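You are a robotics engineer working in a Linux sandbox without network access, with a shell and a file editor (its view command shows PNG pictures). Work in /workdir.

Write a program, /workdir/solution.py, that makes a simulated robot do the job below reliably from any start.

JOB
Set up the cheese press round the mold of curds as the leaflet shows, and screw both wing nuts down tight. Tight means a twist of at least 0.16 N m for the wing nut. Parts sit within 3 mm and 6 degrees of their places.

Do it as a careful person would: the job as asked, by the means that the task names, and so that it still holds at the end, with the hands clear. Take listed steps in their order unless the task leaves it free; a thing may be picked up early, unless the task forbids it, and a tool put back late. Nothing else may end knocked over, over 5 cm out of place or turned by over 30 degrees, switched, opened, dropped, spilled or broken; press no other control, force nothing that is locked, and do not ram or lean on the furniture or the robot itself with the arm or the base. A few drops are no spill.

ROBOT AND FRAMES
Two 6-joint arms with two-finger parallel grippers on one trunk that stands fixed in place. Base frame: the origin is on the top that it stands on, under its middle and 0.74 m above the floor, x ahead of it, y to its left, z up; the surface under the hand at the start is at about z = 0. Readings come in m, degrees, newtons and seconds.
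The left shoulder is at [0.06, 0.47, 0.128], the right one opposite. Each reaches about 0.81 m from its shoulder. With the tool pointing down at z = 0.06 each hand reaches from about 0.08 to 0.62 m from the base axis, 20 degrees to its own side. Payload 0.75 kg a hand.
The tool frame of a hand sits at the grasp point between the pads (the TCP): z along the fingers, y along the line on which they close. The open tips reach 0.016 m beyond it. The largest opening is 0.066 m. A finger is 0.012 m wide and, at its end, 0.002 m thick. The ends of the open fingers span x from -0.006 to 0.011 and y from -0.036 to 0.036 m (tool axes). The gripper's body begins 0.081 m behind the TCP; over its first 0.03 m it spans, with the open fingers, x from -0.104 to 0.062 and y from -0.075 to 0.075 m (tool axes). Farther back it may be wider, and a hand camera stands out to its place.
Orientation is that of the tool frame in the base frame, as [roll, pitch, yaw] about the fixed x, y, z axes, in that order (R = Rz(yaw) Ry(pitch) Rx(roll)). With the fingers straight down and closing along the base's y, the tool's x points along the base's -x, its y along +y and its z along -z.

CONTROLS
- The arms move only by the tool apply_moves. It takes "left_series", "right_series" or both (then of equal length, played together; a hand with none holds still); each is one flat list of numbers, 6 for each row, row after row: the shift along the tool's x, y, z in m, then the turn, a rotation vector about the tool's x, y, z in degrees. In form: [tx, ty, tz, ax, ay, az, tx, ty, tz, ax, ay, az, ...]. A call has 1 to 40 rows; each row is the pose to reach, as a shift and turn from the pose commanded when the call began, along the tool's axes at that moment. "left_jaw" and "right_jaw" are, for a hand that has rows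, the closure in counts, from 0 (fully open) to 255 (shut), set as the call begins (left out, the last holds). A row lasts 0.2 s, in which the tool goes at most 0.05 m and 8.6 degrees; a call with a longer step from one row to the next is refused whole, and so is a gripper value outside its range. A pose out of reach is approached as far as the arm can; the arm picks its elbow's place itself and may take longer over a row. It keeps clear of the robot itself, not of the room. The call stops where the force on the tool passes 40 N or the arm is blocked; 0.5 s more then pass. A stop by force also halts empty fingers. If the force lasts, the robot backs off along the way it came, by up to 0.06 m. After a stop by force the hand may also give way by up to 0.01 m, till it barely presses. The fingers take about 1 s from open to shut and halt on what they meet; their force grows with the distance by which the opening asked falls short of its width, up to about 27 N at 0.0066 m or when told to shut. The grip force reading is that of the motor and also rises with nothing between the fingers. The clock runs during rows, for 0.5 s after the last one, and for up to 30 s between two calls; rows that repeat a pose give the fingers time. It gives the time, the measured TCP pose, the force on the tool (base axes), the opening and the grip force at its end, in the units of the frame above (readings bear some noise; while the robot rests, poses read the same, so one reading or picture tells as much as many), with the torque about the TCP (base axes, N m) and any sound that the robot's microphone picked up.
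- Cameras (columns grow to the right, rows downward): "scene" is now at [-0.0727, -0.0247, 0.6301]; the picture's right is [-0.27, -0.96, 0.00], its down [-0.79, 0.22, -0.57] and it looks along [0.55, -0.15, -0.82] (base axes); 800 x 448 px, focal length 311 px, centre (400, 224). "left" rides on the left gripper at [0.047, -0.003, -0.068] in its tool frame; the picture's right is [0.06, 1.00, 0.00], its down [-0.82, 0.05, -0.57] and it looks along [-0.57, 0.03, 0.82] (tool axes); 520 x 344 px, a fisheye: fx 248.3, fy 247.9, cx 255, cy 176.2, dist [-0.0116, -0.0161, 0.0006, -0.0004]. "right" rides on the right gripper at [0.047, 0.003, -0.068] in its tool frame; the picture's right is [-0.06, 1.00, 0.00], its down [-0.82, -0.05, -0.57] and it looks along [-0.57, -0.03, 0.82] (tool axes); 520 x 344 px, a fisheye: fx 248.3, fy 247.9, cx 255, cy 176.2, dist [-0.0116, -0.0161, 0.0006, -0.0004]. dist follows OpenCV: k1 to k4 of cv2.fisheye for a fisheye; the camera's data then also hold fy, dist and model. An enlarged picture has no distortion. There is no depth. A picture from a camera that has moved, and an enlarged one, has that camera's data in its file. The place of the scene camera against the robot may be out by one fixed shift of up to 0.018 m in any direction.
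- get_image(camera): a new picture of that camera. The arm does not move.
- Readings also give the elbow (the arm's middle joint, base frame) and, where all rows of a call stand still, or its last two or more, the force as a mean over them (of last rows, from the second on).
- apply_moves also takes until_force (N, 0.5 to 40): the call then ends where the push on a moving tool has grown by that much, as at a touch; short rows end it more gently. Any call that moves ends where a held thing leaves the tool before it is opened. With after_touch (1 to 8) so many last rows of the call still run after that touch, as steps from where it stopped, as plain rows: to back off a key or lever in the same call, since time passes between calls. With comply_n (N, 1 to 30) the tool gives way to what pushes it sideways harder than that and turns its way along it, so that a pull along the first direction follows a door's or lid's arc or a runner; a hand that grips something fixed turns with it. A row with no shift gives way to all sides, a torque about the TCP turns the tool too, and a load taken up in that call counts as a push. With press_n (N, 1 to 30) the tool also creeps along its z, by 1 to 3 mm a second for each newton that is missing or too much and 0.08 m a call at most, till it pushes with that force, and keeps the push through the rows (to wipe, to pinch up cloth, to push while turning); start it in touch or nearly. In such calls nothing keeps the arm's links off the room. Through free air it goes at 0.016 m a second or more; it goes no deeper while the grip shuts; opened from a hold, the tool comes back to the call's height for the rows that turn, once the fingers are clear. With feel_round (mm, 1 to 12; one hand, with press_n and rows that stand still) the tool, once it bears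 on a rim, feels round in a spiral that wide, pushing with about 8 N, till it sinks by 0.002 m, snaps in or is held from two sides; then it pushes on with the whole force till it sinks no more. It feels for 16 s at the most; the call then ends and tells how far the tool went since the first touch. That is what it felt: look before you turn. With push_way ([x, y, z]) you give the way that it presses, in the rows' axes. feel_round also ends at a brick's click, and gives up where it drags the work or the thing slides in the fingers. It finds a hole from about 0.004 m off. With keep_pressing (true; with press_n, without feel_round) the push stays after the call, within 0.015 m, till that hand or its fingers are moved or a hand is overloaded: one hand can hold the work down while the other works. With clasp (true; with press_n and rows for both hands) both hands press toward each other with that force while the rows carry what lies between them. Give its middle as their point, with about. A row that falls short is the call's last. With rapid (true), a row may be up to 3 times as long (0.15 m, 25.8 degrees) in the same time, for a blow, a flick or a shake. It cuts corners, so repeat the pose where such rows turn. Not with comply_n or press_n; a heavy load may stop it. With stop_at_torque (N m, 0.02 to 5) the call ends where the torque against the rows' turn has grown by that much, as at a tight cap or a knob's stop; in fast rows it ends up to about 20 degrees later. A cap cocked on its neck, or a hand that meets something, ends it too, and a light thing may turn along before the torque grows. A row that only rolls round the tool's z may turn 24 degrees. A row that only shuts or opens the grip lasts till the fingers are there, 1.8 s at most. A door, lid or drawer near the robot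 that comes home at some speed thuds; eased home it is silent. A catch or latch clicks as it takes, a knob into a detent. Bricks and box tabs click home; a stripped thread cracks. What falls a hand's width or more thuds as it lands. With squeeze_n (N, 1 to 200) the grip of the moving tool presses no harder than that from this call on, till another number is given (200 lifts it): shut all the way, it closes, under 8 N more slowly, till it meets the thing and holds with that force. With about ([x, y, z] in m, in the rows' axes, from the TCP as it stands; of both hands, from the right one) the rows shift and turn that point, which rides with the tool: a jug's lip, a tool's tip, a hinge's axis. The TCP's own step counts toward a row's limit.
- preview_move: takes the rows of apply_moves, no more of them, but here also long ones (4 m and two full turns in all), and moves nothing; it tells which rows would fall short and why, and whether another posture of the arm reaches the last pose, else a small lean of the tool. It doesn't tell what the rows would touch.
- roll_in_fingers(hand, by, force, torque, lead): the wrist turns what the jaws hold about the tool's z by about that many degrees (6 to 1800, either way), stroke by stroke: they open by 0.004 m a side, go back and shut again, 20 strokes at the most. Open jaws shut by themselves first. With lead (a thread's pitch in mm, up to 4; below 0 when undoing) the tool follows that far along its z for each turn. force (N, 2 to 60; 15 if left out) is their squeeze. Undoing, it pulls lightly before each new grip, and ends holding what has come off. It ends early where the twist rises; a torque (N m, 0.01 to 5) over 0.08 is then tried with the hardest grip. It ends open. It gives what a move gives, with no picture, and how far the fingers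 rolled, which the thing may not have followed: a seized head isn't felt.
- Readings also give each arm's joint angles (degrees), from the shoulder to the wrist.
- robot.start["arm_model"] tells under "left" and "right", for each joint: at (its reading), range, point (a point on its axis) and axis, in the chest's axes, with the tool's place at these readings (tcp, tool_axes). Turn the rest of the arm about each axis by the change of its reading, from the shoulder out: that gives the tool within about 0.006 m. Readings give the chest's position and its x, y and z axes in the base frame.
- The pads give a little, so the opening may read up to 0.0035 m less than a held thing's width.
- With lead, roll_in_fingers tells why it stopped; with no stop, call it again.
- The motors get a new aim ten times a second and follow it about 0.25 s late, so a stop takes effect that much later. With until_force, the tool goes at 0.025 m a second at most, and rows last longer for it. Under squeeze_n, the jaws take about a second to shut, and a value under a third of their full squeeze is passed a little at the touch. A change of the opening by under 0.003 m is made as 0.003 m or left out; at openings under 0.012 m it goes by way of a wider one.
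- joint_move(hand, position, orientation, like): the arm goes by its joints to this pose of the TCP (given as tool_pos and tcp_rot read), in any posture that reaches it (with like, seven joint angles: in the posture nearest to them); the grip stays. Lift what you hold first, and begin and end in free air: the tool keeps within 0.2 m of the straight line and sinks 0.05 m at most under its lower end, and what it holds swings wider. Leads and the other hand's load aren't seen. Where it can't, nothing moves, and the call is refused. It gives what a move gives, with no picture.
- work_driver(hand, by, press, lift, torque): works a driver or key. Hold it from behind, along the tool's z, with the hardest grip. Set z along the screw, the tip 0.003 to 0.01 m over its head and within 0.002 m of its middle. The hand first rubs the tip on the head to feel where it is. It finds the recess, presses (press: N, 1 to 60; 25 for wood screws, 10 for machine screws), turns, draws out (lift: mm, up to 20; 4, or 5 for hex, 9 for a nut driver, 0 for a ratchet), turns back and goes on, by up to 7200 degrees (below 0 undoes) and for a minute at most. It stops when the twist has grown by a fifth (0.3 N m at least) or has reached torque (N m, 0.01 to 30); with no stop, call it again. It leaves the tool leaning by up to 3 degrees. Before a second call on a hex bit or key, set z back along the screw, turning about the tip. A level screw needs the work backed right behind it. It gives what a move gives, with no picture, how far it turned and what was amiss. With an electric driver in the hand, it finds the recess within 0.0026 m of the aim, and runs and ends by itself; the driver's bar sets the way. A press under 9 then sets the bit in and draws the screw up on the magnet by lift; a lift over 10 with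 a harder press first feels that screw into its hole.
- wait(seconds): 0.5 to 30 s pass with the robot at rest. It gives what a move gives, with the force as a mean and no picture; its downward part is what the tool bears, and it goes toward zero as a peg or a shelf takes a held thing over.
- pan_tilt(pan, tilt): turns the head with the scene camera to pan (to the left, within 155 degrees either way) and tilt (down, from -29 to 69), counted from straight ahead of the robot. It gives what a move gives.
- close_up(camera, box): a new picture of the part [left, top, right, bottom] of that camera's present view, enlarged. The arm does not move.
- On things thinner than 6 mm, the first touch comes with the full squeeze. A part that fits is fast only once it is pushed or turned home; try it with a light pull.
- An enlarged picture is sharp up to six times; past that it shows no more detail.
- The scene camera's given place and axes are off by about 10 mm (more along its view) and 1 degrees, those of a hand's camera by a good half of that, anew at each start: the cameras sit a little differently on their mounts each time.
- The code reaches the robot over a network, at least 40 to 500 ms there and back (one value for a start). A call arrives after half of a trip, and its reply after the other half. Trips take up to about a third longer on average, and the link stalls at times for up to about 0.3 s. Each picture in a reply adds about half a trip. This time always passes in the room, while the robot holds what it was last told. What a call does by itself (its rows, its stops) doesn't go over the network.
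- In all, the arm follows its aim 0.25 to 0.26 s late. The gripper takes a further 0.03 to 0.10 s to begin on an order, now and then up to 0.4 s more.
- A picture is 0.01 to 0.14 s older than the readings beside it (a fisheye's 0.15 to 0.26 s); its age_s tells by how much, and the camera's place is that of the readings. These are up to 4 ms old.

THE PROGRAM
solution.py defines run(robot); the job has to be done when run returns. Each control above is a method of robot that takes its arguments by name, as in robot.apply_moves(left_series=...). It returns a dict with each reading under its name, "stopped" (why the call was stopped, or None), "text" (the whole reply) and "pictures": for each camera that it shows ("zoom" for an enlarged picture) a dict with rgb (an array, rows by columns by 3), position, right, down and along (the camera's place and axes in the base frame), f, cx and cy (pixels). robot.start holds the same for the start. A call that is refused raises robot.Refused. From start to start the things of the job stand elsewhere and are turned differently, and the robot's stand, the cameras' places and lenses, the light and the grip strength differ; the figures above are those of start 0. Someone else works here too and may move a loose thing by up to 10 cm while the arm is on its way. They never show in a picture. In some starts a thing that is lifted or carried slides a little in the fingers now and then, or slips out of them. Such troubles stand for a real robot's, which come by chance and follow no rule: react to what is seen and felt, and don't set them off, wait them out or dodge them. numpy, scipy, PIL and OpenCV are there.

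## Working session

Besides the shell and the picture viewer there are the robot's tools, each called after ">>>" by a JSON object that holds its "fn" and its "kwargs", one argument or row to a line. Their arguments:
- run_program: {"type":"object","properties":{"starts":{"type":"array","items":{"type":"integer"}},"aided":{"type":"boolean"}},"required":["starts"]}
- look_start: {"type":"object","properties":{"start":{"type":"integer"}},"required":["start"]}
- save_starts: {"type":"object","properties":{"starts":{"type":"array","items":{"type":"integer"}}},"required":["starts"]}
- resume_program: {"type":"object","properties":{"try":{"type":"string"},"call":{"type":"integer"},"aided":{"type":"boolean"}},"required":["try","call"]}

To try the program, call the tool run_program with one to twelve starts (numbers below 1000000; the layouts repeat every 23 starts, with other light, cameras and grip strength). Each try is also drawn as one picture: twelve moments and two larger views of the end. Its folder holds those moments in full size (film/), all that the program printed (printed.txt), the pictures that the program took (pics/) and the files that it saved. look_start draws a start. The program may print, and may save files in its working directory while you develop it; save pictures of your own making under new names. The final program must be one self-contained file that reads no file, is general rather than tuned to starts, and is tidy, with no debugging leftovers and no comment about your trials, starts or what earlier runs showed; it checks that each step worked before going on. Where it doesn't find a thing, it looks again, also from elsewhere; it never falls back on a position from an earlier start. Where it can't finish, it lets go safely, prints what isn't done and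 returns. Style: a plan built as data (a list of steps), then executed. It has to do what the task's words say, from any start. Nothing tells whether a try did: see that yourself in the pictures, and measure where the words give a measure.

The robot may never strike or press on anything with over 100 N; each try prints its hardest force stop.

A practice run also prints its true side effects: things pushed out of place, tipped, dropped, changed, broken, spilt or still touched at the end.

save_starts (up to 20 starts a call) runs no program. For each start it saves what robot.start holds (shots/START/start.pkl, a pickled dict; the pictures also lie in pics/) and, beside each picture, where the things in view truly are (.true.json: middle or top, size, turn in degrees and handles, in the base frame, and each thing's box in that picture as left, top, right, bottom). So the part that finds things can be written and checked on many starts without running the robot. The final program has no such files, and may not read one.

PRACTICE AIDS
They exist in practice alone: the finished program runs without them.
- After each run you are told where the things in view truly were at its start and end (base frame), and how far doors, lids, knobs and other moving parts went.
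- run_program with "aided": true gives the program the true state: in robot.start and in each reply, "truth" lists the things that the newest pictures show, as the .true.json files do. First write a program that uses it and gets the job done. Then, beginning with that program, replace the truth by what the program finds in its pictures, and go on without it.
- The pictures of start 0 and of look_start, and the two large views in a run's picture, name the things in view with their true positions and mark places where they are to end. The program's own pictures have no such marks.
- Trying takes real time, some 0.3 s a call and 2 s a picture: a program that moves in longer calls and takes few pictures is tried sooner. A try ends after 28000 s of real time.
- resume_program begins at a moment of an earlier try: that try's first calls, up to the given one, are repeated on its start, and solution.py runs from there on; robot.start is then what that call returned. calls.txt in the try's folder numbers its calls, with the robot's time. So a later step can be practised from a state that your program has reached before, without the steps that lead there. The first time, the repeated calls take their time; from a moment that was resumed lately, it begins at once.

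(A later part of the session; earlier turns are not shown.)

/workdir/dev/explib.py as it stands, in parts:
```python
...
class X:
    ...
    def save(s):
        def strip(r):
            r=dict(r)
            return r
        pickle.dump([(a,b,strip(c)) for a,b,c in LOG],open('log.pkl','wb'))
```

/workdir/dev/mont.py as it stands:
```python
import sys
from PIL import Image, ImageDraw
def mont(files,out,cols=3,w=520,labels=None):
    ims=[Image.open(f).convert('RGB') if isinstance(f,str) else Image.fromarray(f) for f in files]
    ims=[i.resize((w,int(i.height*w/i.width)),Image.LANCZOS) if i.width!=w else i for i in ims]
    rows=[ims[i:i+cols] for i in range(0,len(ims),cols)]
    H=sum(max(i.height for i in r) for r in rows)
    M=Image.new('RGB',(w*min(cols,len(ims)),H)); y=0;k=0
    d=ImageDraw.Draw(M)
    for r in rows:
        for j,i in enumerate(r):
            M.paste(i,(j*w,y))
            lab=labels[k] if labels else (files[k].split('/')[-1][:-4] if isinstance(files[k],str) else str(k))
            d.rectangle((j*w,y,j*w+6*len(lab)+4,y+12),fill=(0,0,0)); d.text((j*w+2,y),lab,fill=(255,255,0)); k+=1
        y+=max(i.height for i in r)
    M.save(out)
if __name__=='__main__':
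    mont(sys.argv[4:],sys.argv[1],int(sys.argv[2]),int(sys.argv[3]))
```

View /workdir/pics/a.png

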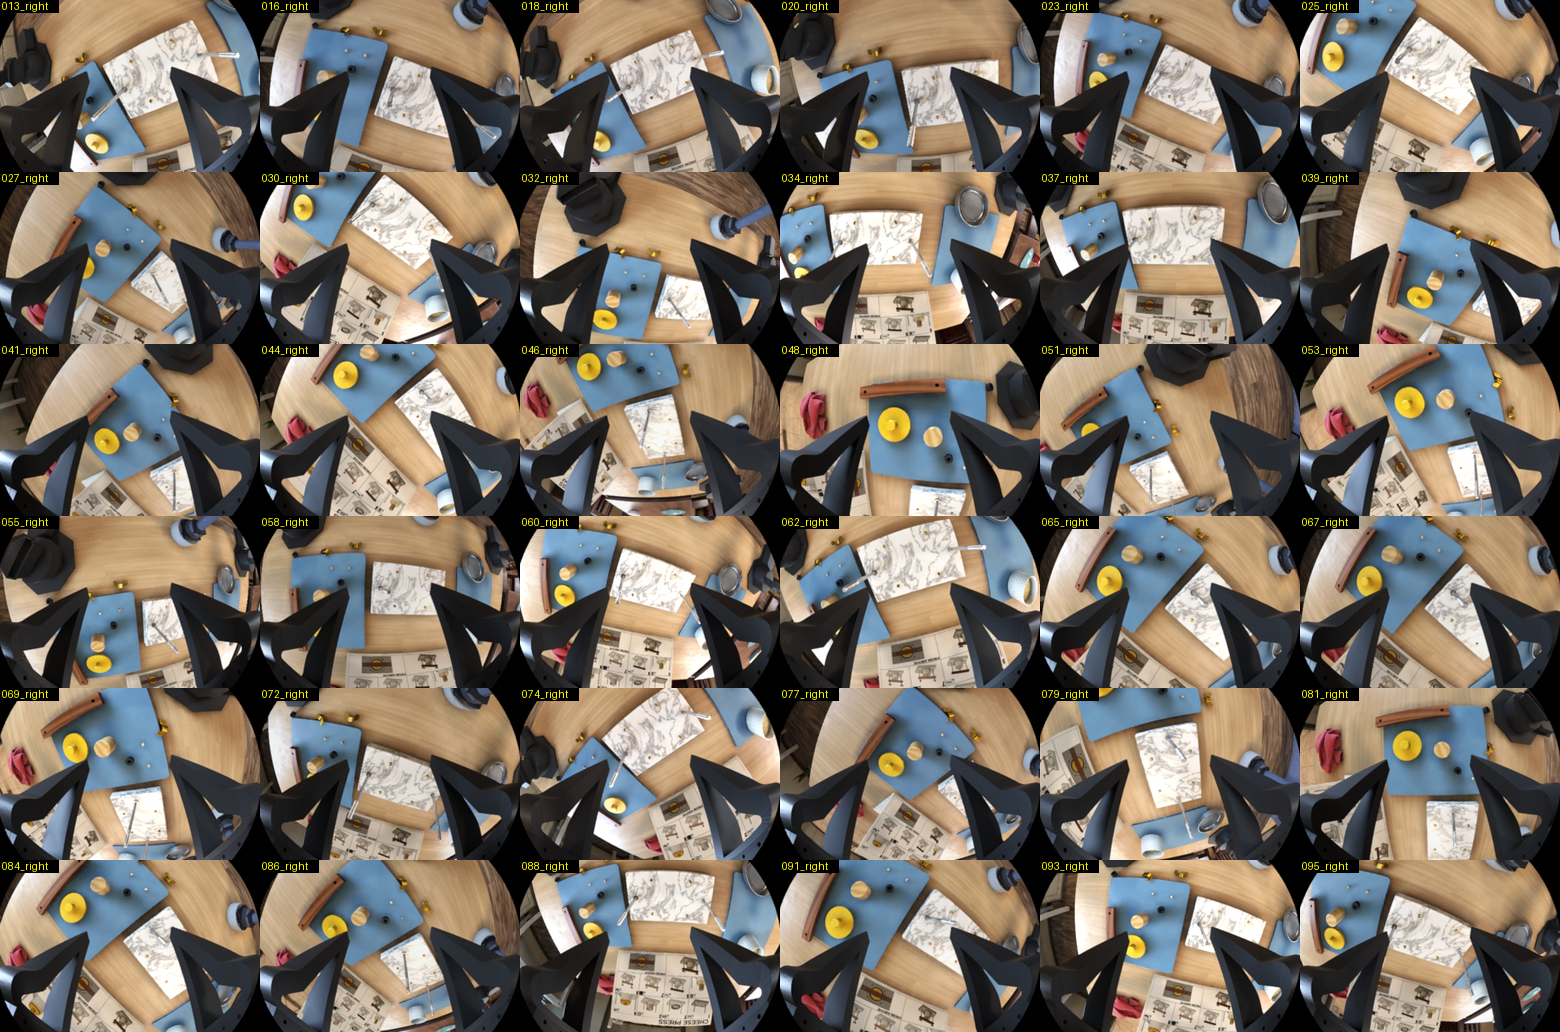

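```bash
cd /workdir; d=runs/004_start4/pics; ls $d | head -30;  python3 dev/mont.py pics/a.png 2 800 $(ls $d/*zoom.png | head -6); cat $(ls $d/*zoom.json | head -3)
```

```text
000_left.json
000_left.png
000_right.json
000_right.png
000_scene.json
000_scene.png
005_scene.json
005_scene.png
006_zoom.json
006_zoom.png
007_zoom.json
007_zoom.png
008_zoom.json
008_zoom.png
009_zoom.json
009_zoom.png
010_zoom.json
010_zoom.png
011_zoom.json
011_zoom.png
012_zoom.json
012_zoom.png
015_right.json
015_right.png
017_right.json
017_right.png
019_right.json
019_right.png
022_right.json
022_right.png
{"position": [-0.069, -0.0, 0.6305], "right": [-0.0006, -1.0, 0.0], "down": [-0.8198, 0.0005, -0.5727], "along": [0.5727, -0.0003, -0.8198], "f": 1036.0, "cx": 403.3, "cy": 212.4, "age_s": 0.026}{"position": [-0.069, -0.0, 0.6305], "right": [-0.0006, -1.0, 0.0], "down": [-0.8198, 0.0005, -0.5727], "along": [0.5727, -0.0003, -0.8198], "f": 1890.0, "cx": 563.5, "cy": 127.1, "age_s": 0.038}{"position": [-0.069, -0.0, 0.6305], "right": [-0.0006, -1.0, 0.0], "down": [-0.8198, 0.0005, -0.5727], "along": [0.5727, -0.0003, -0.8198], "f": 1890.0, "cx": 242.6, "cy": 127.1, "age_s": 0.043}
```

View /workdir/pics/a.png

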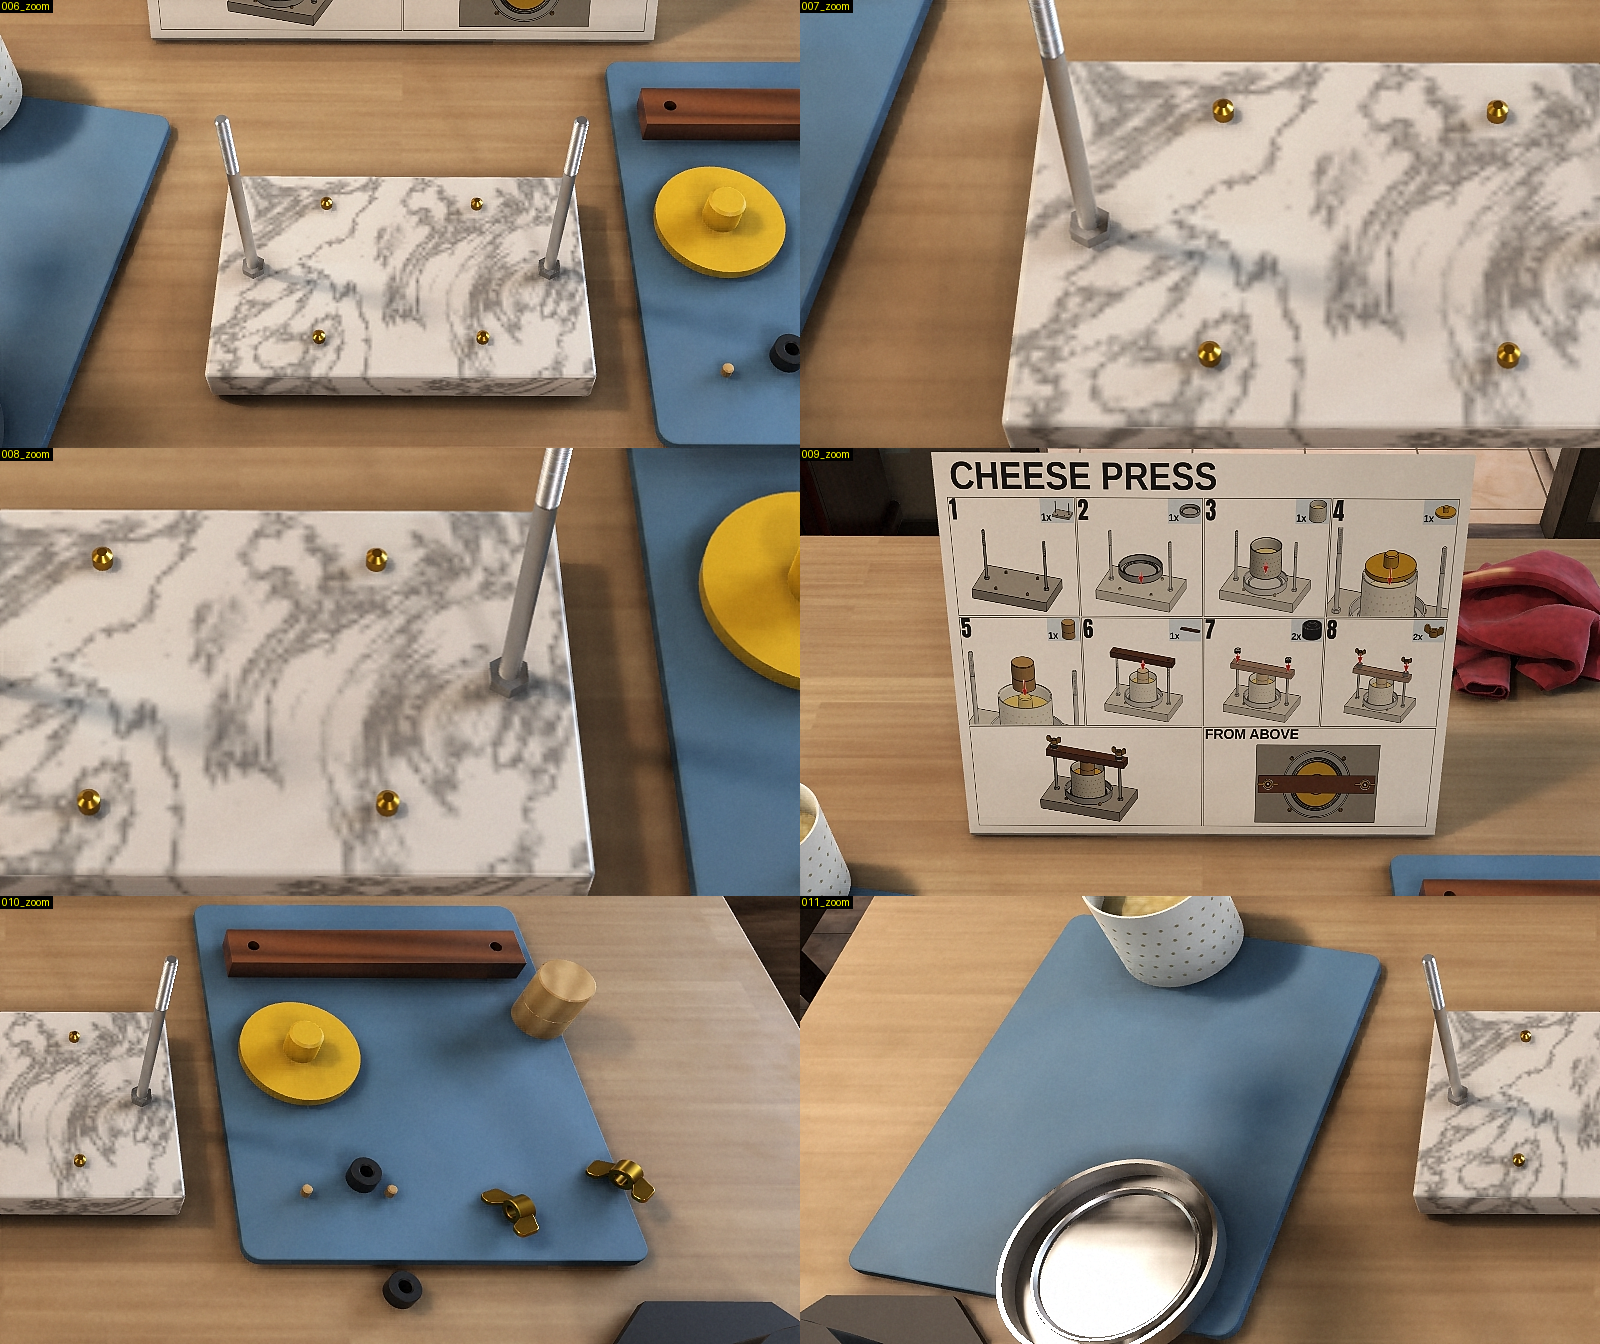

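```bash
cd /workdir; cat > dev/geo.py <<'EOF'
import numpy as np, cv2, pickle
from scipy.spatial.transform import Rotation as Rot
from scipy.optimize import least_squares
class Cam:
    def __init__(s,pic=None):
        if pic is None: return
        s.rgb=pic['rgb']; s.p=np.array(pic['position'],float)
        R=np.array([pic['right'],pic['down'],pic['along']],float).T
        u,_,vt=np.linalg.svd(R); s.R=u@vt
        s.f=np.array([pic['f'],pic.get('fy',pic['f'])],float); s.c=np.array([pic['cx'],pic['cy']],float)-0.5
        s.k=np.array(pic['dist']) if pic.get('model')=='fisheye' else None
    def at(s,R,p):
        c=Cam(); c.__dict__.update(s.__dict__); c.R=R; c.p=p; return c
    def moved(s,x):
        return s.at(Rot.from_rotvec(x[3:6]).as_matrix()@s.R,s.p+x[:3])
    def proj(s,P):
        q=(np.asarray(P)-s.p)@s.R
        if s.k is None: return q[...,:2]/np.maximum(q[...,2:],1e-4)*s.f+s.c
        r=np.hypot(q[...,0],q[...,1])+1e-12; t=np.arctan2(r,q[...,2]); t=np.minimum(t,1.5); t2=t*t; k=s.k
        d=t*(1+t2*(k[0]+t2*(k[1]+t2*(k[2]+t2*k[3]))))
        return q[...,:2]*(d/r)[...,None]*s.f+s.c
    def ray(s,uv):
        m=(np.asarray(uv,float)-s.c)/s.f
        if s.k is None: q=np.concatenate([m,np.ones_like(m[...,:1])],-1)
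        else:
            d=np.hypot(m[...,0],m[...,1])+1e-12; t=d.copy(); k=s.k
            for _ in range(8):
                t2=t*t; t=d/(1+t2*(k[0]+t2*(k[1]+t2*(k[2]+t2*k[3]))))
            q=np.concatenate([m*(np.sin(t)/d)[...,None],np.cos(t)[...,None]],-1)
        q=q@s.R.T; return q/np.linalg.norm(q,axis=-1,keepdims=True)
    def hit(s,uv,z):
        r=s.ray(uv); return s.p+r*((z-s.p[2])/r[...,2])[...,None]
def load(d):
    L=pickle.load(open(d+'/log.pkl','rb')); st={}; out=[]
    for name,kw,r in L:
        st={**st,**{k:v for k,v in r.items() if k!='pictures'}}
        out.append((name,kw,st,r.get('pictures',{})))
    return out
def rpy(r): return Rot.from_euler('xyz', r, degrees=True).as_matrix()
EOF
cat > t2.py <<'EOF'
import sys; sys.path.insert(0,'dev')
from geo import *
from PIL import Image
L=load('runs/004_start4')
Z=[Cam(p['zoom']) for n,k,s,p in L if 'zoom' in p]
im=Z[0].rgb
pts=[(243,178),(576,178),(595,377),(206,377),(592,395),(212,395),(222,119),(583,120),(253,268),(549,268),(326,203),(318,337)]
M=np.zeros((2*240,6*240,3),np.uint8)
for i,(u,v) in enumerate(pts):
    c=cv2.resize(im[v-15:v+15,u-15:u+15],None,fx=8,fy=8,interpolation=cv2.INTER_CUBIC)
    cv2.drawMarker(c,(124,124),(255,0,0),cv2.MARKER_CROSS,10)
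    M[(i//6)*240:(i//6+1)*240,(i%6)*240:(i%6+1)*240]=c
Image.fromarray(M).save('pics/a.png')
print(Z[0].hit(np.array(pts[:4]),0.03),Z[0].hit(np.array(pts[4:6]),0.0),Z[0].hit(np.array(pts[6:8]),0.191),Z[0].hit(np.array(pts[8:]),0.035))
EOF
python3 t2.py
```

```text
[[ 0.38049327  0.11537885  0.03      ]
 [ 0.38034726 -0.12558096  0.03      ]
 [ 0.22229205 -0.12244323  0.03      ]
 [ 0.22244071  0.12505089  0.03      ]] [[ 0.22379078 -0.12518309  0.        ]
 [ 0.2239415   0.12592078  0.        ]] [[ 0.30065193  0.09960628  0.191     ]
 [ 0.2998129  -0.09962116  0.191     ]] [[ 0.30083366  0.10100137  0.035     ]
 [ 0.30071299 -0.09898136  0.035     ]
 [ 0.35469844  0.05393718  0.035     ]
 [ 0.2483632   0.0546587   0.035     ]]
```

View /workdir/pics/a.png

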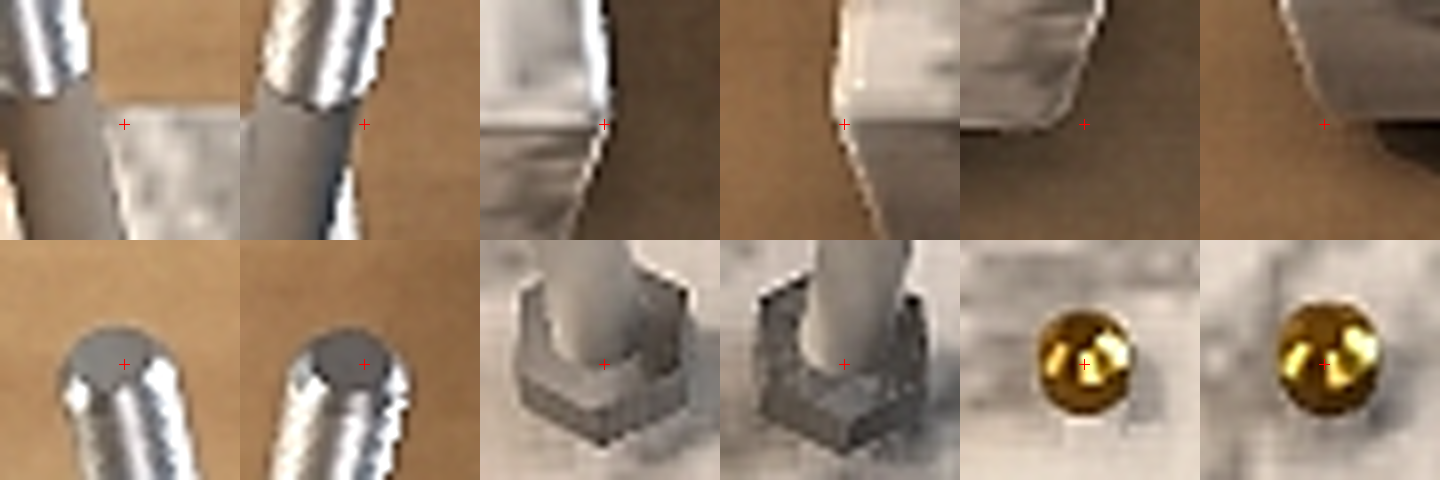

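```bash
cd /workdir; cat >> dev/geo.py <<'EOF'
def samp(img,uv):
    sh=uv.shape[:-1]; m=uv.reshape(-1,2).astype(np.float32); n=len(m); W=1000
    m=np.concatenate([m,np.zeros((-n%W,2),np.float32)]).reshape(-1,W,2)
    o=cv2.remap(img,m,None,cv2.INTER_LINEAR,borderMode=cv2.BORDER_REPLICATE)
    return o.reshape((-1,)+img.shape[2:])[:n].reshape(sh+img.shape[2:])
def seg(a,b,n,m=0.05):
    a=np.array(a,float);b=np.array(b,float);t=np.linspace(m,1-m,n)[:,None]
    return a+(b-a)*t, np.tile((b-a)/np.linalg.norm(b-a),(n,1))
def edges(cam,img,P,T,R):
    uv=cam.proj(P); t=cam.proj(P+T*1e-4)-uv; t/=np.linalg.norm(t,axis=1,keepdims=True)+1e-12
    n=np.c_[-t[:,1],t[:,0]]; s=np.arange(-R-1,R+1.01,0.5)
    g=uv[:,None,None]+n[:,None,None]*s[None,:,None,None]+t[:,None,None]*np.array([-2,-1,0,1,2])[None,None,:,None]
    pr=samp(img,g).mean(2); d=np.linalg.norm(pr[:,2:]-pr[:,:-2],axis=-1); s=s[1:-1]
    w=d*np.exp(-0.5*(s/R)**2); k=np.clip(w.argmax(1),1,len(s)-2); i=np.arange(len(P))
    a,b,c=d[i,k-1],d[i,k],d[i,k+1]; off=s[k]+0.5*np.clip(0.5*(a-c)/np.minimum(a-2*b+c,-1e-6),-1,1)
    ok=(b>4)&(uv[:,0]>R)&(uv[:,1]>R)&(uv[:,0]<img.shape[1]-R)&(uv[:,1]<img.shape[0]-R)
    return uv+n*off[:,None],n,ok
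def lab(rgb): return cv2.GaussianBlur(cv2.cvtColor(rgb.astype(np.float32)/255,cv2.COLOR_RGB2Lab)*np.float32([1.5,2.5,2.5]),(0,0),0.6)
def base_model(cp,cx,cy,g):
    h,top,rr,sp=g
    E=[seg((cx+.08,cy-.11,h),(cx+.08,cy+.11,h),20),seg((cx-.08,cy-.125,h),(cx-.08,cy+.125,h),20),seg((cx-.08,cy-.125,0),(cx-.08,cy+.125,0),20)]
    for s in(-1,1):
        E.append(seg((cx-.08,cy+s*.125,h),(cx+.03,cy+s*.125,h),15))
        a=np.array([cx,cy+s*sp,0]); v=a-cp; v[2]=0; v/=np.linalg.norm(v); u=np.array([-v[1],v[0],0])
        for q in(-1,1): E.append(seg(a+q*u*rr+[0,0,0.05],a+q*u*rr+[0,0,0.185],20))
        an=np.linspace(-0.7,0.7,7)[:,None]
        E.append((a+[0,0,top]+0.003*(v*np.cos(an)+u*np.sin(an)),u*np.cos(an)-v*np.sin(an)))
    return np.concatenate([e[0] for e in E]),np.concatenate([e[1] for e in E])
def calib_scene(Z,cx,cy,free=False,x=None):
    g0=np.array([0.03,0.191,0.004,0.1]); x=np.zeros(10) if x is None else x
    I=[lab(z.rgb) for z in Z]
    for R in(16,10,6,4,2,2,2):
        P,T=base_model(Z[0].p+x[:3],cx,cy,g0+x[6:]); ob=[edges(z.moved(x),im,P,T,R*z.f[0]/1000) for z,im in zip(Z,I)]
        def f(x):
            P,T=base_model(Z[0].p+x[:3],cx,cy,g0+x[6:])
            return np.concatenate([((z.moved(x).proj(P)-o[0])*o[1]).sum(1)[o[2]] for z,o in zip(Z,ob)]+[x[:3]/0.03,x[3:6]/0.05,x[6:]/(np.array([.003,.0005,.003,.003]) if free else 1e-6)])
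        r=least_squares(f,x,loss='cauchy',f_scale=max(0.5,R/5),x_scale=1e-3); x=r.x
    return x,np.median(abs(r.fun))
EOF
cat > t2.py <<'EOF'
import sys; sys.path.insert(0,'dev')
from geo import *
from PIL import Image
np.set_printoptions(precision=4,suppress=True,linewidth=150)
for d,cy in (('runs/004_start4',0),('runs/004_start0',-0.05)):
    L=load(d)
    Z=[Cam(p['zoom']) for n,k,s,p in L if 'zoom' in p]
    x,e=calib_scene(Z[:1],0.305,cy); print(x,e)
    x,e=calib_scene(Z[:3],0.305,cy,True,x); print(x,e)
    P,T=base_model(Z[0].p,0.305,cy,np.array([0.03,0.191,0.004,0.1])+x[6:])
    im=cv2.resize(Z[0].rgb,None,fx=2,fy=2)
    for u in Z[0].moved(x).proj(P): cv2.circle(im,tuple(int(round(a*2+.5)) for a in u),1,(255,0,0),-1)
    Image.fromarray(im[150:850,300:1300]).save('pics/a.png')
EOF
python3 t2.py
```

```text
[ 0.0061  0.0003  0.0041 -0.0039  0.0067  0.0022  0.     -0.     -0.      0.    ] 0.2550756022860732
[ 0.0008  0.0004 -0.0026 -0.0039 -0.0019  0.002  -0.0032 -0.0115 -0.004   0.0043] 0.1336218152190961
[ 0.0082  0.0023 -0.0049  0.0007  0.0044 -0.0097  0.     -0.     -0.      0.    ] 0.3245827470764735
[ 0.002   0.0048 -0.0125 -0.0021 -0.0064 -0.0122 -0.003  -0.0055 -0.0001  0.0003] 0.237579769262379
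```

View /workdir/pics/a.png

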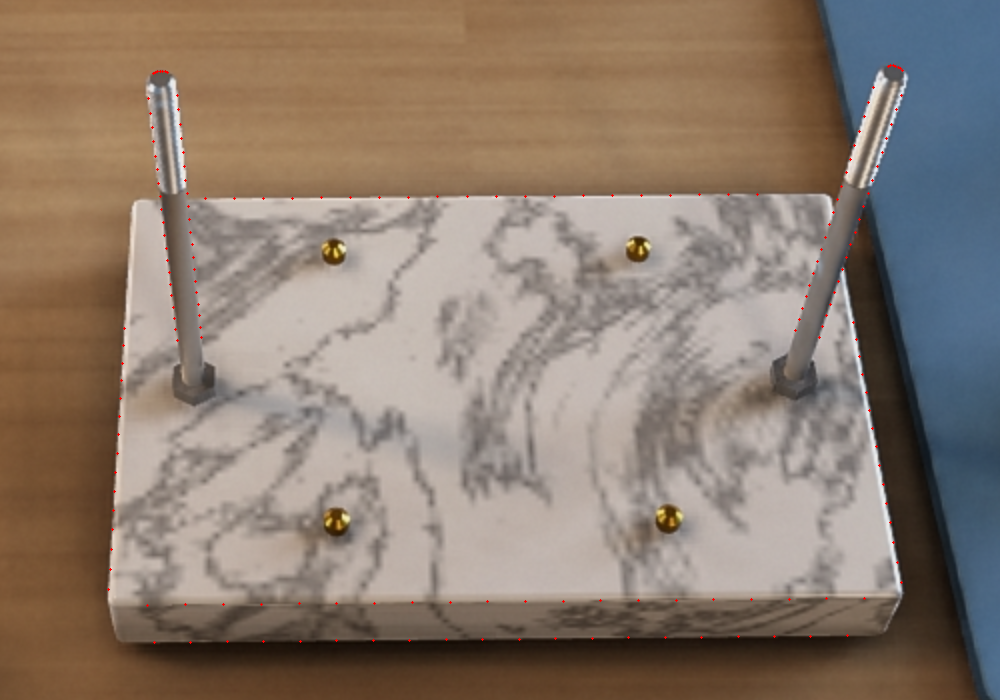

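```bash
cd /workdir; cat > t3.py <<'EOF'
import sys; sys.path.insert(0,'dev')
from geo import *
from PIL import Image
np.set_printoptions(precision=4,suppress=True,linewidth=150)
d,cy=sys.argv[1],float(sys.argv[2])
L=load(d)
Z=[Cam(p['zoom']) for n,k,s,p in L if 'zoom' in p]
x,e=calib_scene(Z[:1],0.305,cy)
Z=[z.moved(x) for z in Z]
def gray(c): return cv2.cvtColor(c.rgb,cv2.COLOR_RGB2GRAY).astype(np.float32)
# leaflet plane
tilt=np.arcsin(0.262/0.31); e1=np.array([0,1.,0]); 
best=None
leaf0=np.array([0.553,cy,0.003]); e2=np.array([np.cos(tilt),0,np.sin(tilt)])
LM=[]
for xx in np.arange(-0.06,0.061,0.02):
    for yy in np.arange(-0.105,0.106,0.021): LM.append((np.array([0.305+xx,cy+yy,0.03]),np.array([1.,0,0]),e1,0,0))
for a in np.arange(0.03,0.29,0.03):
    for yy in np.arange(-0.18,0.181,0.03): LM.append((leaf0+e2*a+e1*yy,e2,e1,3,1))
for xx in np.arange(0.1,0.55,0.04):
    for yy in np.arange(-0.4,0.41,0.04):
        if abs(xx-0.305)<0.11 and abs(yy)<0.15: continue
        LM.append((np.array([xx,cy+yy,0.005]),np.array([1.,0,0]),e1,0 if (abs(yy)<0.22 and xx>0.19) else (6 if xx<0.19 and abs(yy)<0.25 else (4 if yy<0 else 5)),2))
G=[cv2.GaussianBlur(gray(z),(0,0),1.0) for z in Z]
def match(cam,g,lm,R,h=8):
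    P,a,b,k,_=lm
    uv=cam.proj(P)
    if not(10<uv[0]<510 and 8<uv[1]<336): return None
    u=Z[k].proj(P)
    if not(15<u[0]<785 and 15<u[1]<433): return None
    J=np.c_[cam.proj(P+a*1e-3)-uv,cam.proj(P+b*1e-3)-uv]/1e-3
    sv=np.linalg.svd(J)[1]
    if sv[0]/sv[1]>2.5: return None
    gx,gy=np.meshgrid(np.arange(-h,h+1),np.arange(-h,h+1)); q=np.stack([gx,gy],-1)+np.round(uv)
    r=cam.ray(q); n=np.cross(a,b); X=cam.p+r*(((P-cam.p)@n)/(r@n))[...,None]
    t=samp(G[k],Z[k].proj(X))
    if t.std()<3: return None
    ev=np.linalg.eigvalsh(np.cov(np.array(np.gradient(t)).reshape(2,-1)))
    if ev[0]<0.12*ev[1] or ev[0]<0.8: return None
    u0,v0=np.round(uv).astype(int)+60
    w=g[v0-h-R:v0+h+R+1,u0-h-R:u0+h+R+1]
    m=cv2.matchTemplate(w,t,cv2.TM_CCOEFF_NORMED); j,i=np.unravel_index(m.argmax(),m.shape)
    if m[j,i]<0.75 or i in(0,2*R) or j in(0,2*R): return None
    f=lambda a,b,c:0.5*(a-c)/(a-2*b+c-1e-9)
    return uv+[i-R+f(*m[j,i-1:i+2]),j-R+f(*m[j-1:j+2,i])]
out=[]
for n,k,s,p in L[1:]:
    for hand in('right','left'):
        if n=='get_image' and hand in p:
            c0=Cam(p[hand]); g=cv2.copyMakeBorder(gray(c0),60,60,60,60,cv2.BORDER_REPLICATE); y=np.zeros(6)
            for R,h in((35,12),(8,10),(4,8),(3,8)):
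                c=c0.moved(y); ob=[(i,match(c,g,lm,R,h)) for i,lm in enumerate(LM)]; ob=[o for o in ob if o[1] is not None]
                if len(ob)<6: break
                P=np.array([LM[i][0] for i,_ in ob]); U=np.array([u for _,u in ob])
                if R>20:
                    D=U-c.proj(P); cnt=(np.linalg.norm(D[:,None]-D[None],axis=-1)<5); kk=cnt[cnt.sum(1).argmax()]; P=P[kk];U=U[kk]
                r=least_squares(lambda y:np.r_[(c0.moved(y).proj(P)-U).ravel(),y[:3]/0.01,y[3:]/0.1],y,loss='cauchy',f_scale=1.0,x_scale=1e-3); y=r.x
            print(hand,len(ob),np.round(np.median(abs(r.fun)),2),np.round(y[:3]*1e3,1),np.round(np.degrees(y[3:]),2),s[hand+'_joint angles'])
            c=c0.moved(y)
            out.append(dict(hand=hand,cam=c,cam0=c0,ob=ob,st=s))
pickle.dump((out,LM,Z,L[0][2]),open(d+'/reg.pkl','wb'))
EOF
python3 t3.py runs/004_start4 0
```

```text
right 71 0.12 [15.6 -1.7 -3.8] [-2.07  2.07 -3.26] [54.5, 40.4, 0.0, 28.1, 21.3, 124.9, 87.7]
right 60 0.46 [14.8 -2.3 -2.8] [-1.49  2.07 -3.12] [52.7, 34.3, 0.0, 40.1, 19.7, 125.7, 60.9]
right 64 0.34 [14.4 -3.2 -2.6] [-1.47  2.05 -3.13] [52.7, 34.3, 0.0, 37.3, 21.0, 125.7, 65.1]
right 55 0.27 [14.5 -0.3  1.6] [-1.51  2.56 -3.7 ] [62.5, 19.2, 0.0, 64.8, 15.4, 106.9, 70.9]
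right 95 0.19 [13.4  1.3  1.3] [-1.51  1.87 -3.68] [62.3, 29.1, 0.0, 40.3, 10.9, 125.5, 49.2]
right 99 0.25 [11.4  0.3  1.2] [-0.79  2.5  -3.78] [56.1, 35.5, 0.0, 33.0, 10.3, 121.5, 19.9]
right 63 0.24 [8.9 1.8 2.4] [-0.59  2.5  -4.2 ] [41.8, -6.7, 0.0, 81.3, 5.2, 119.3, -3.3]
right 140 0.22 [11.3  0.8  0.6] [-0.01  2.44 -4.16] [65.2, 31.7, 0.0, 33.7, -3.6, 116.9, 20.3]
right 40 0.12 [9.4 1.2 1.5] [-1.68  2.34 -3.02] [47.5, -13.8, 0.0, 93.7, 23.7, 116.3, 32.5]
right 130 0.15 [14.5  2.1  2. ] [-0.93  3.13 -3.87] [69.6, 33.9, 0.0, 30.5, 8.1, 104.9, 61.4]
right 138 0.12 [15.1  2.3  0.6] [-1.03  2.63 -3.84] [70.0, 43.5, 0.0, 13.5, 5.9, 117.7, 65.2]
right 20 0.26 [3.5 7.4 9.6] [-2.14  1.54 -5.34] [56.4, -15.3, 0.0, 100.3, -2.2, 115.0, 30.7]
right 40 0.21 [ 4.1 -6.5 -6.7] [ 1.23  1.08 -4.42] [53.2, -14.1, 0.0, 97.2, -15.6, 112.1, -5.9]
right 91 0.16 [12.3 -1.8 -0.1] [ 0.24  2.05 -4.17] [55.4, 22.6, 0.0, 45.3, -12.3, 125.3, -3.0]
right 86 0.25 [ 4.8 -2.  -1.5] [ 0.86  3.2  -4.68] [60.0, -12.5, 0.0, 90.6, -5.7, 96.5, -17.8]
right 29 0.22 [  3.2 -11.1 -12.6] [ 2.61  0.73 -4.78] [46.4, -3.6, 0.0, 96.4, -29.4, 97.2, -48.7]
right 75 0.32 [3.3 2.6 7.7] [-1.06  2.35 -4.29] [49.6, -21.3, 0.0, 96.0, 2.7, 118.7, -22.3]
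right 72 0.21 [ 8.6 -2.4 -5.5] [ 1.39  2.26 -4.64] [44.1, -9.7, 0.0, 95.3, -15.0, 96.0, -30.0]
right 54 0.24 [12.8  1.7  5.5] [-1.42  3.8  -3.69] [52.6, -17.1, 0.0, 97.8, 23.8, 100.0, 54.2]
right 104 0.29 [17.8 -2.8  1.7] [-1.4   3.29 -2.93] [44.0, 25.7, 0.0, 39.2, 29.2, 125.3, 48.6]
right 162 0.16 [12.8  1.   2.9] [-0.71  2.96 -4.01] [64.7, 14.9, 0.0, 52.1, 7.7, 110.3, 41.4]
right 131 0.13 [14.8 -0.1 -1.2] [-1.12  2.33 -3.57] [59.4, 40.5, 0.0, 15.1, 12.2, 125.1, 62.3]
right 115 0.16 [13.4  0.6 -1.1] [-1.14  2.03 -3.69] [57.0, 37.6, 0.0, 24.9, 11.7, 125.5, 49.2]
right 126 0.16 [13.7  0.6 -0.8] [-1.08  2.19 -3.65] [57.0, 37.2, 0.0, 23.8, 11.6, 125.4, 48.6]
right 84 0.18 [ 2.9 -5.5 -5.2] [ 1.12  2.18 -4.79] [56.4, -20.2, 0.0, 108.1, -11.8, 96.1, -23.3]
right 134 0.15 [11.8  1.3  1.1] [-0.68  1.88 -4.53] [79.4, 16.5, 0.0, 64.7, -1.9, 105.4, 56.7]
right 118 0.15 [17.7  0.1 -0.5] [-1.11  2.23 -3.87] [68.8, 40.9, 0.0, 16.8, 2.3, 124.9, 82.1]
right 95 0.15 [8.4 1.1 0.5] [ 0.91  2.6  -4.81] [47.5, -19.7, 0.0, 95.6, -10.3, 106.4, -2.2]
right 90 0.24 [ 3.8 -1.7 -1.4] [-0.35  2.25 -4.21] [49.2, 28.4, 0.0, 41.0, 5.5, 119.4, -33.6]
right 54 0.27 [ 3.8 -7.7 -7.7] [ 1.43  0.82 -4.56] [51.3, 9.1, 0.0, 69.8, -25.0, 116.7, -48.8]
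right 59 0.22 [ 4.1 -3.4 -5.2] [ 0.45  0.82 -4.4 ] [52.1, 20.5, 0.0, 53.2, -15.7, 125.4, -28.8]
right 117 0.23 [ 4.4  0.4 -0.7] [ 0.53  2.84 -4.63] [47.6, -20.1, 0.0, 98.6, -0.7, 100.9, -13.2]
right 177 0.16 [15.   1.  -1.4] [-0.22  1.86 -4.06] [69.1, 31.3, 0.0, 26.4, -8.8, 125.2, 53.7]
right 82 0.24 [13.4 -0.6  1.6] [-0.9   2.8  -3.59] [42.5, 30.1, 0.0, 40.8, 12.0, 125.1, 8.3]
right 89 0.27 [15.4 -0.6  1.1] [-0.82  2.36 -3.74] [51.9, 20.7, 0.0, 48.0, 4.7, 125.7, 31.8]
right 154 0.18 [10.6  1.6  0.8] [-0.14  2.91 -4.71] [74.3, 8.4, 0.0, 76.2, -1.6, 90.2, 43.6]
left 51 0.19 [11.9  6.6 -2.6] [ 1.48  0.38 -1.05] [41.2, 10.9, 0.0, 61.9, -2.0, 125.5, 20.9]
left 59 0.19 [11.2  5.9 -2.4] [ 1.68  0.29 -1.02] [44.1, 12.1, 0.0, 60.3, -0.7, 125.7, 26.6]
left 125 0.16 [ 9.6  5.1 -6.4] [ 1.57 -0.47 -0.89] [53.1, 30.0, 0.0, 32.0, 12.3, 125.1, 42.9]
left 105 0.2 [ 9.3  6.4 -3.4] [ 2.03 -0.46 -1.35] [62.8, -8.1, 0.0, 95.7, 16.9, 86.7, 57.0]
left 67 0.16 [10.3  1.9 -2.1] [ 1.39 -0.06 -1.19] [49.9, -15.5, 0.0, 94.0, 3.0, 124.3, -1.1]
left 55 0.19 [13.6  6.5  0.5] [ 1.39  0.72 -1.09] [42.0, -10.4, 0.0, 96.5, -4.8, 99.5, 0.7]
left 75 0.22 [ 9.5  1.  -4.3] [ 0.78  0.35 -0.63] [49.5, 13.6, 0.0, 67.6, -25.0, 114.1, -38.8]
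left 81 0.19 [ 8.2  2.8 -7.7] [ 0.47  0.02 -0.65] [53.8, 7.4, 0.0, 68.8, -18.6, 121.3, -28.9]
left 136 0.17 [12.2  2.9 -2.5] [ 1.24 -0.38 -0.83] [72.9, 25.1, 0.0, 42.7, -13.1, 124.5, 17.7]
left 45 0.24 [10.   1.2 -4.5] [ 1.25  0.24 -1.34] [34.8, 9.4, 0.0, 78.6, 9.6, 117.6, -9.5]
left 149 0.2 [10.4  5.8 -6.3] [ 1.61 -0.22 -0.86] [48.2, 31.3, 0.0, 27.1, 17.4, 125.2, 47.9]
left 146 0.23 [11.6  4.2 -6.2] [ 1.32 -0.22 -0.52] [48.8, 33.0, 0.0, 22.7, 10.4, 124.7, 19.4]
left 147 0.22 [12.   4.4 -6.3] [ 1.13 -0.14 -0.62] [48.8, 33.3, 0.0, 22.1, 10.7, 124.7, 19.4]
left 61 0.2 [ 9.   7.7 -5.5] [ 1.55 -0.17 -1.57] [50.7, 4.3, 0.0, 83.5, 19.3, 99.8, 47.0]
left 74 0.2 [10.4  3.6 -6.5] [ 1.04 -0.1  -1.03] [44.3, 21.8, 0.0, 57.8, 11.1, 113.1, 5.1]
left 134 0.23 [12.4  0.6 -0.9] [ 1.38  0.23 -0.56] [49.8, -10.1, 0.0, 81.5, -3.0, 106.6, -16.6]
```

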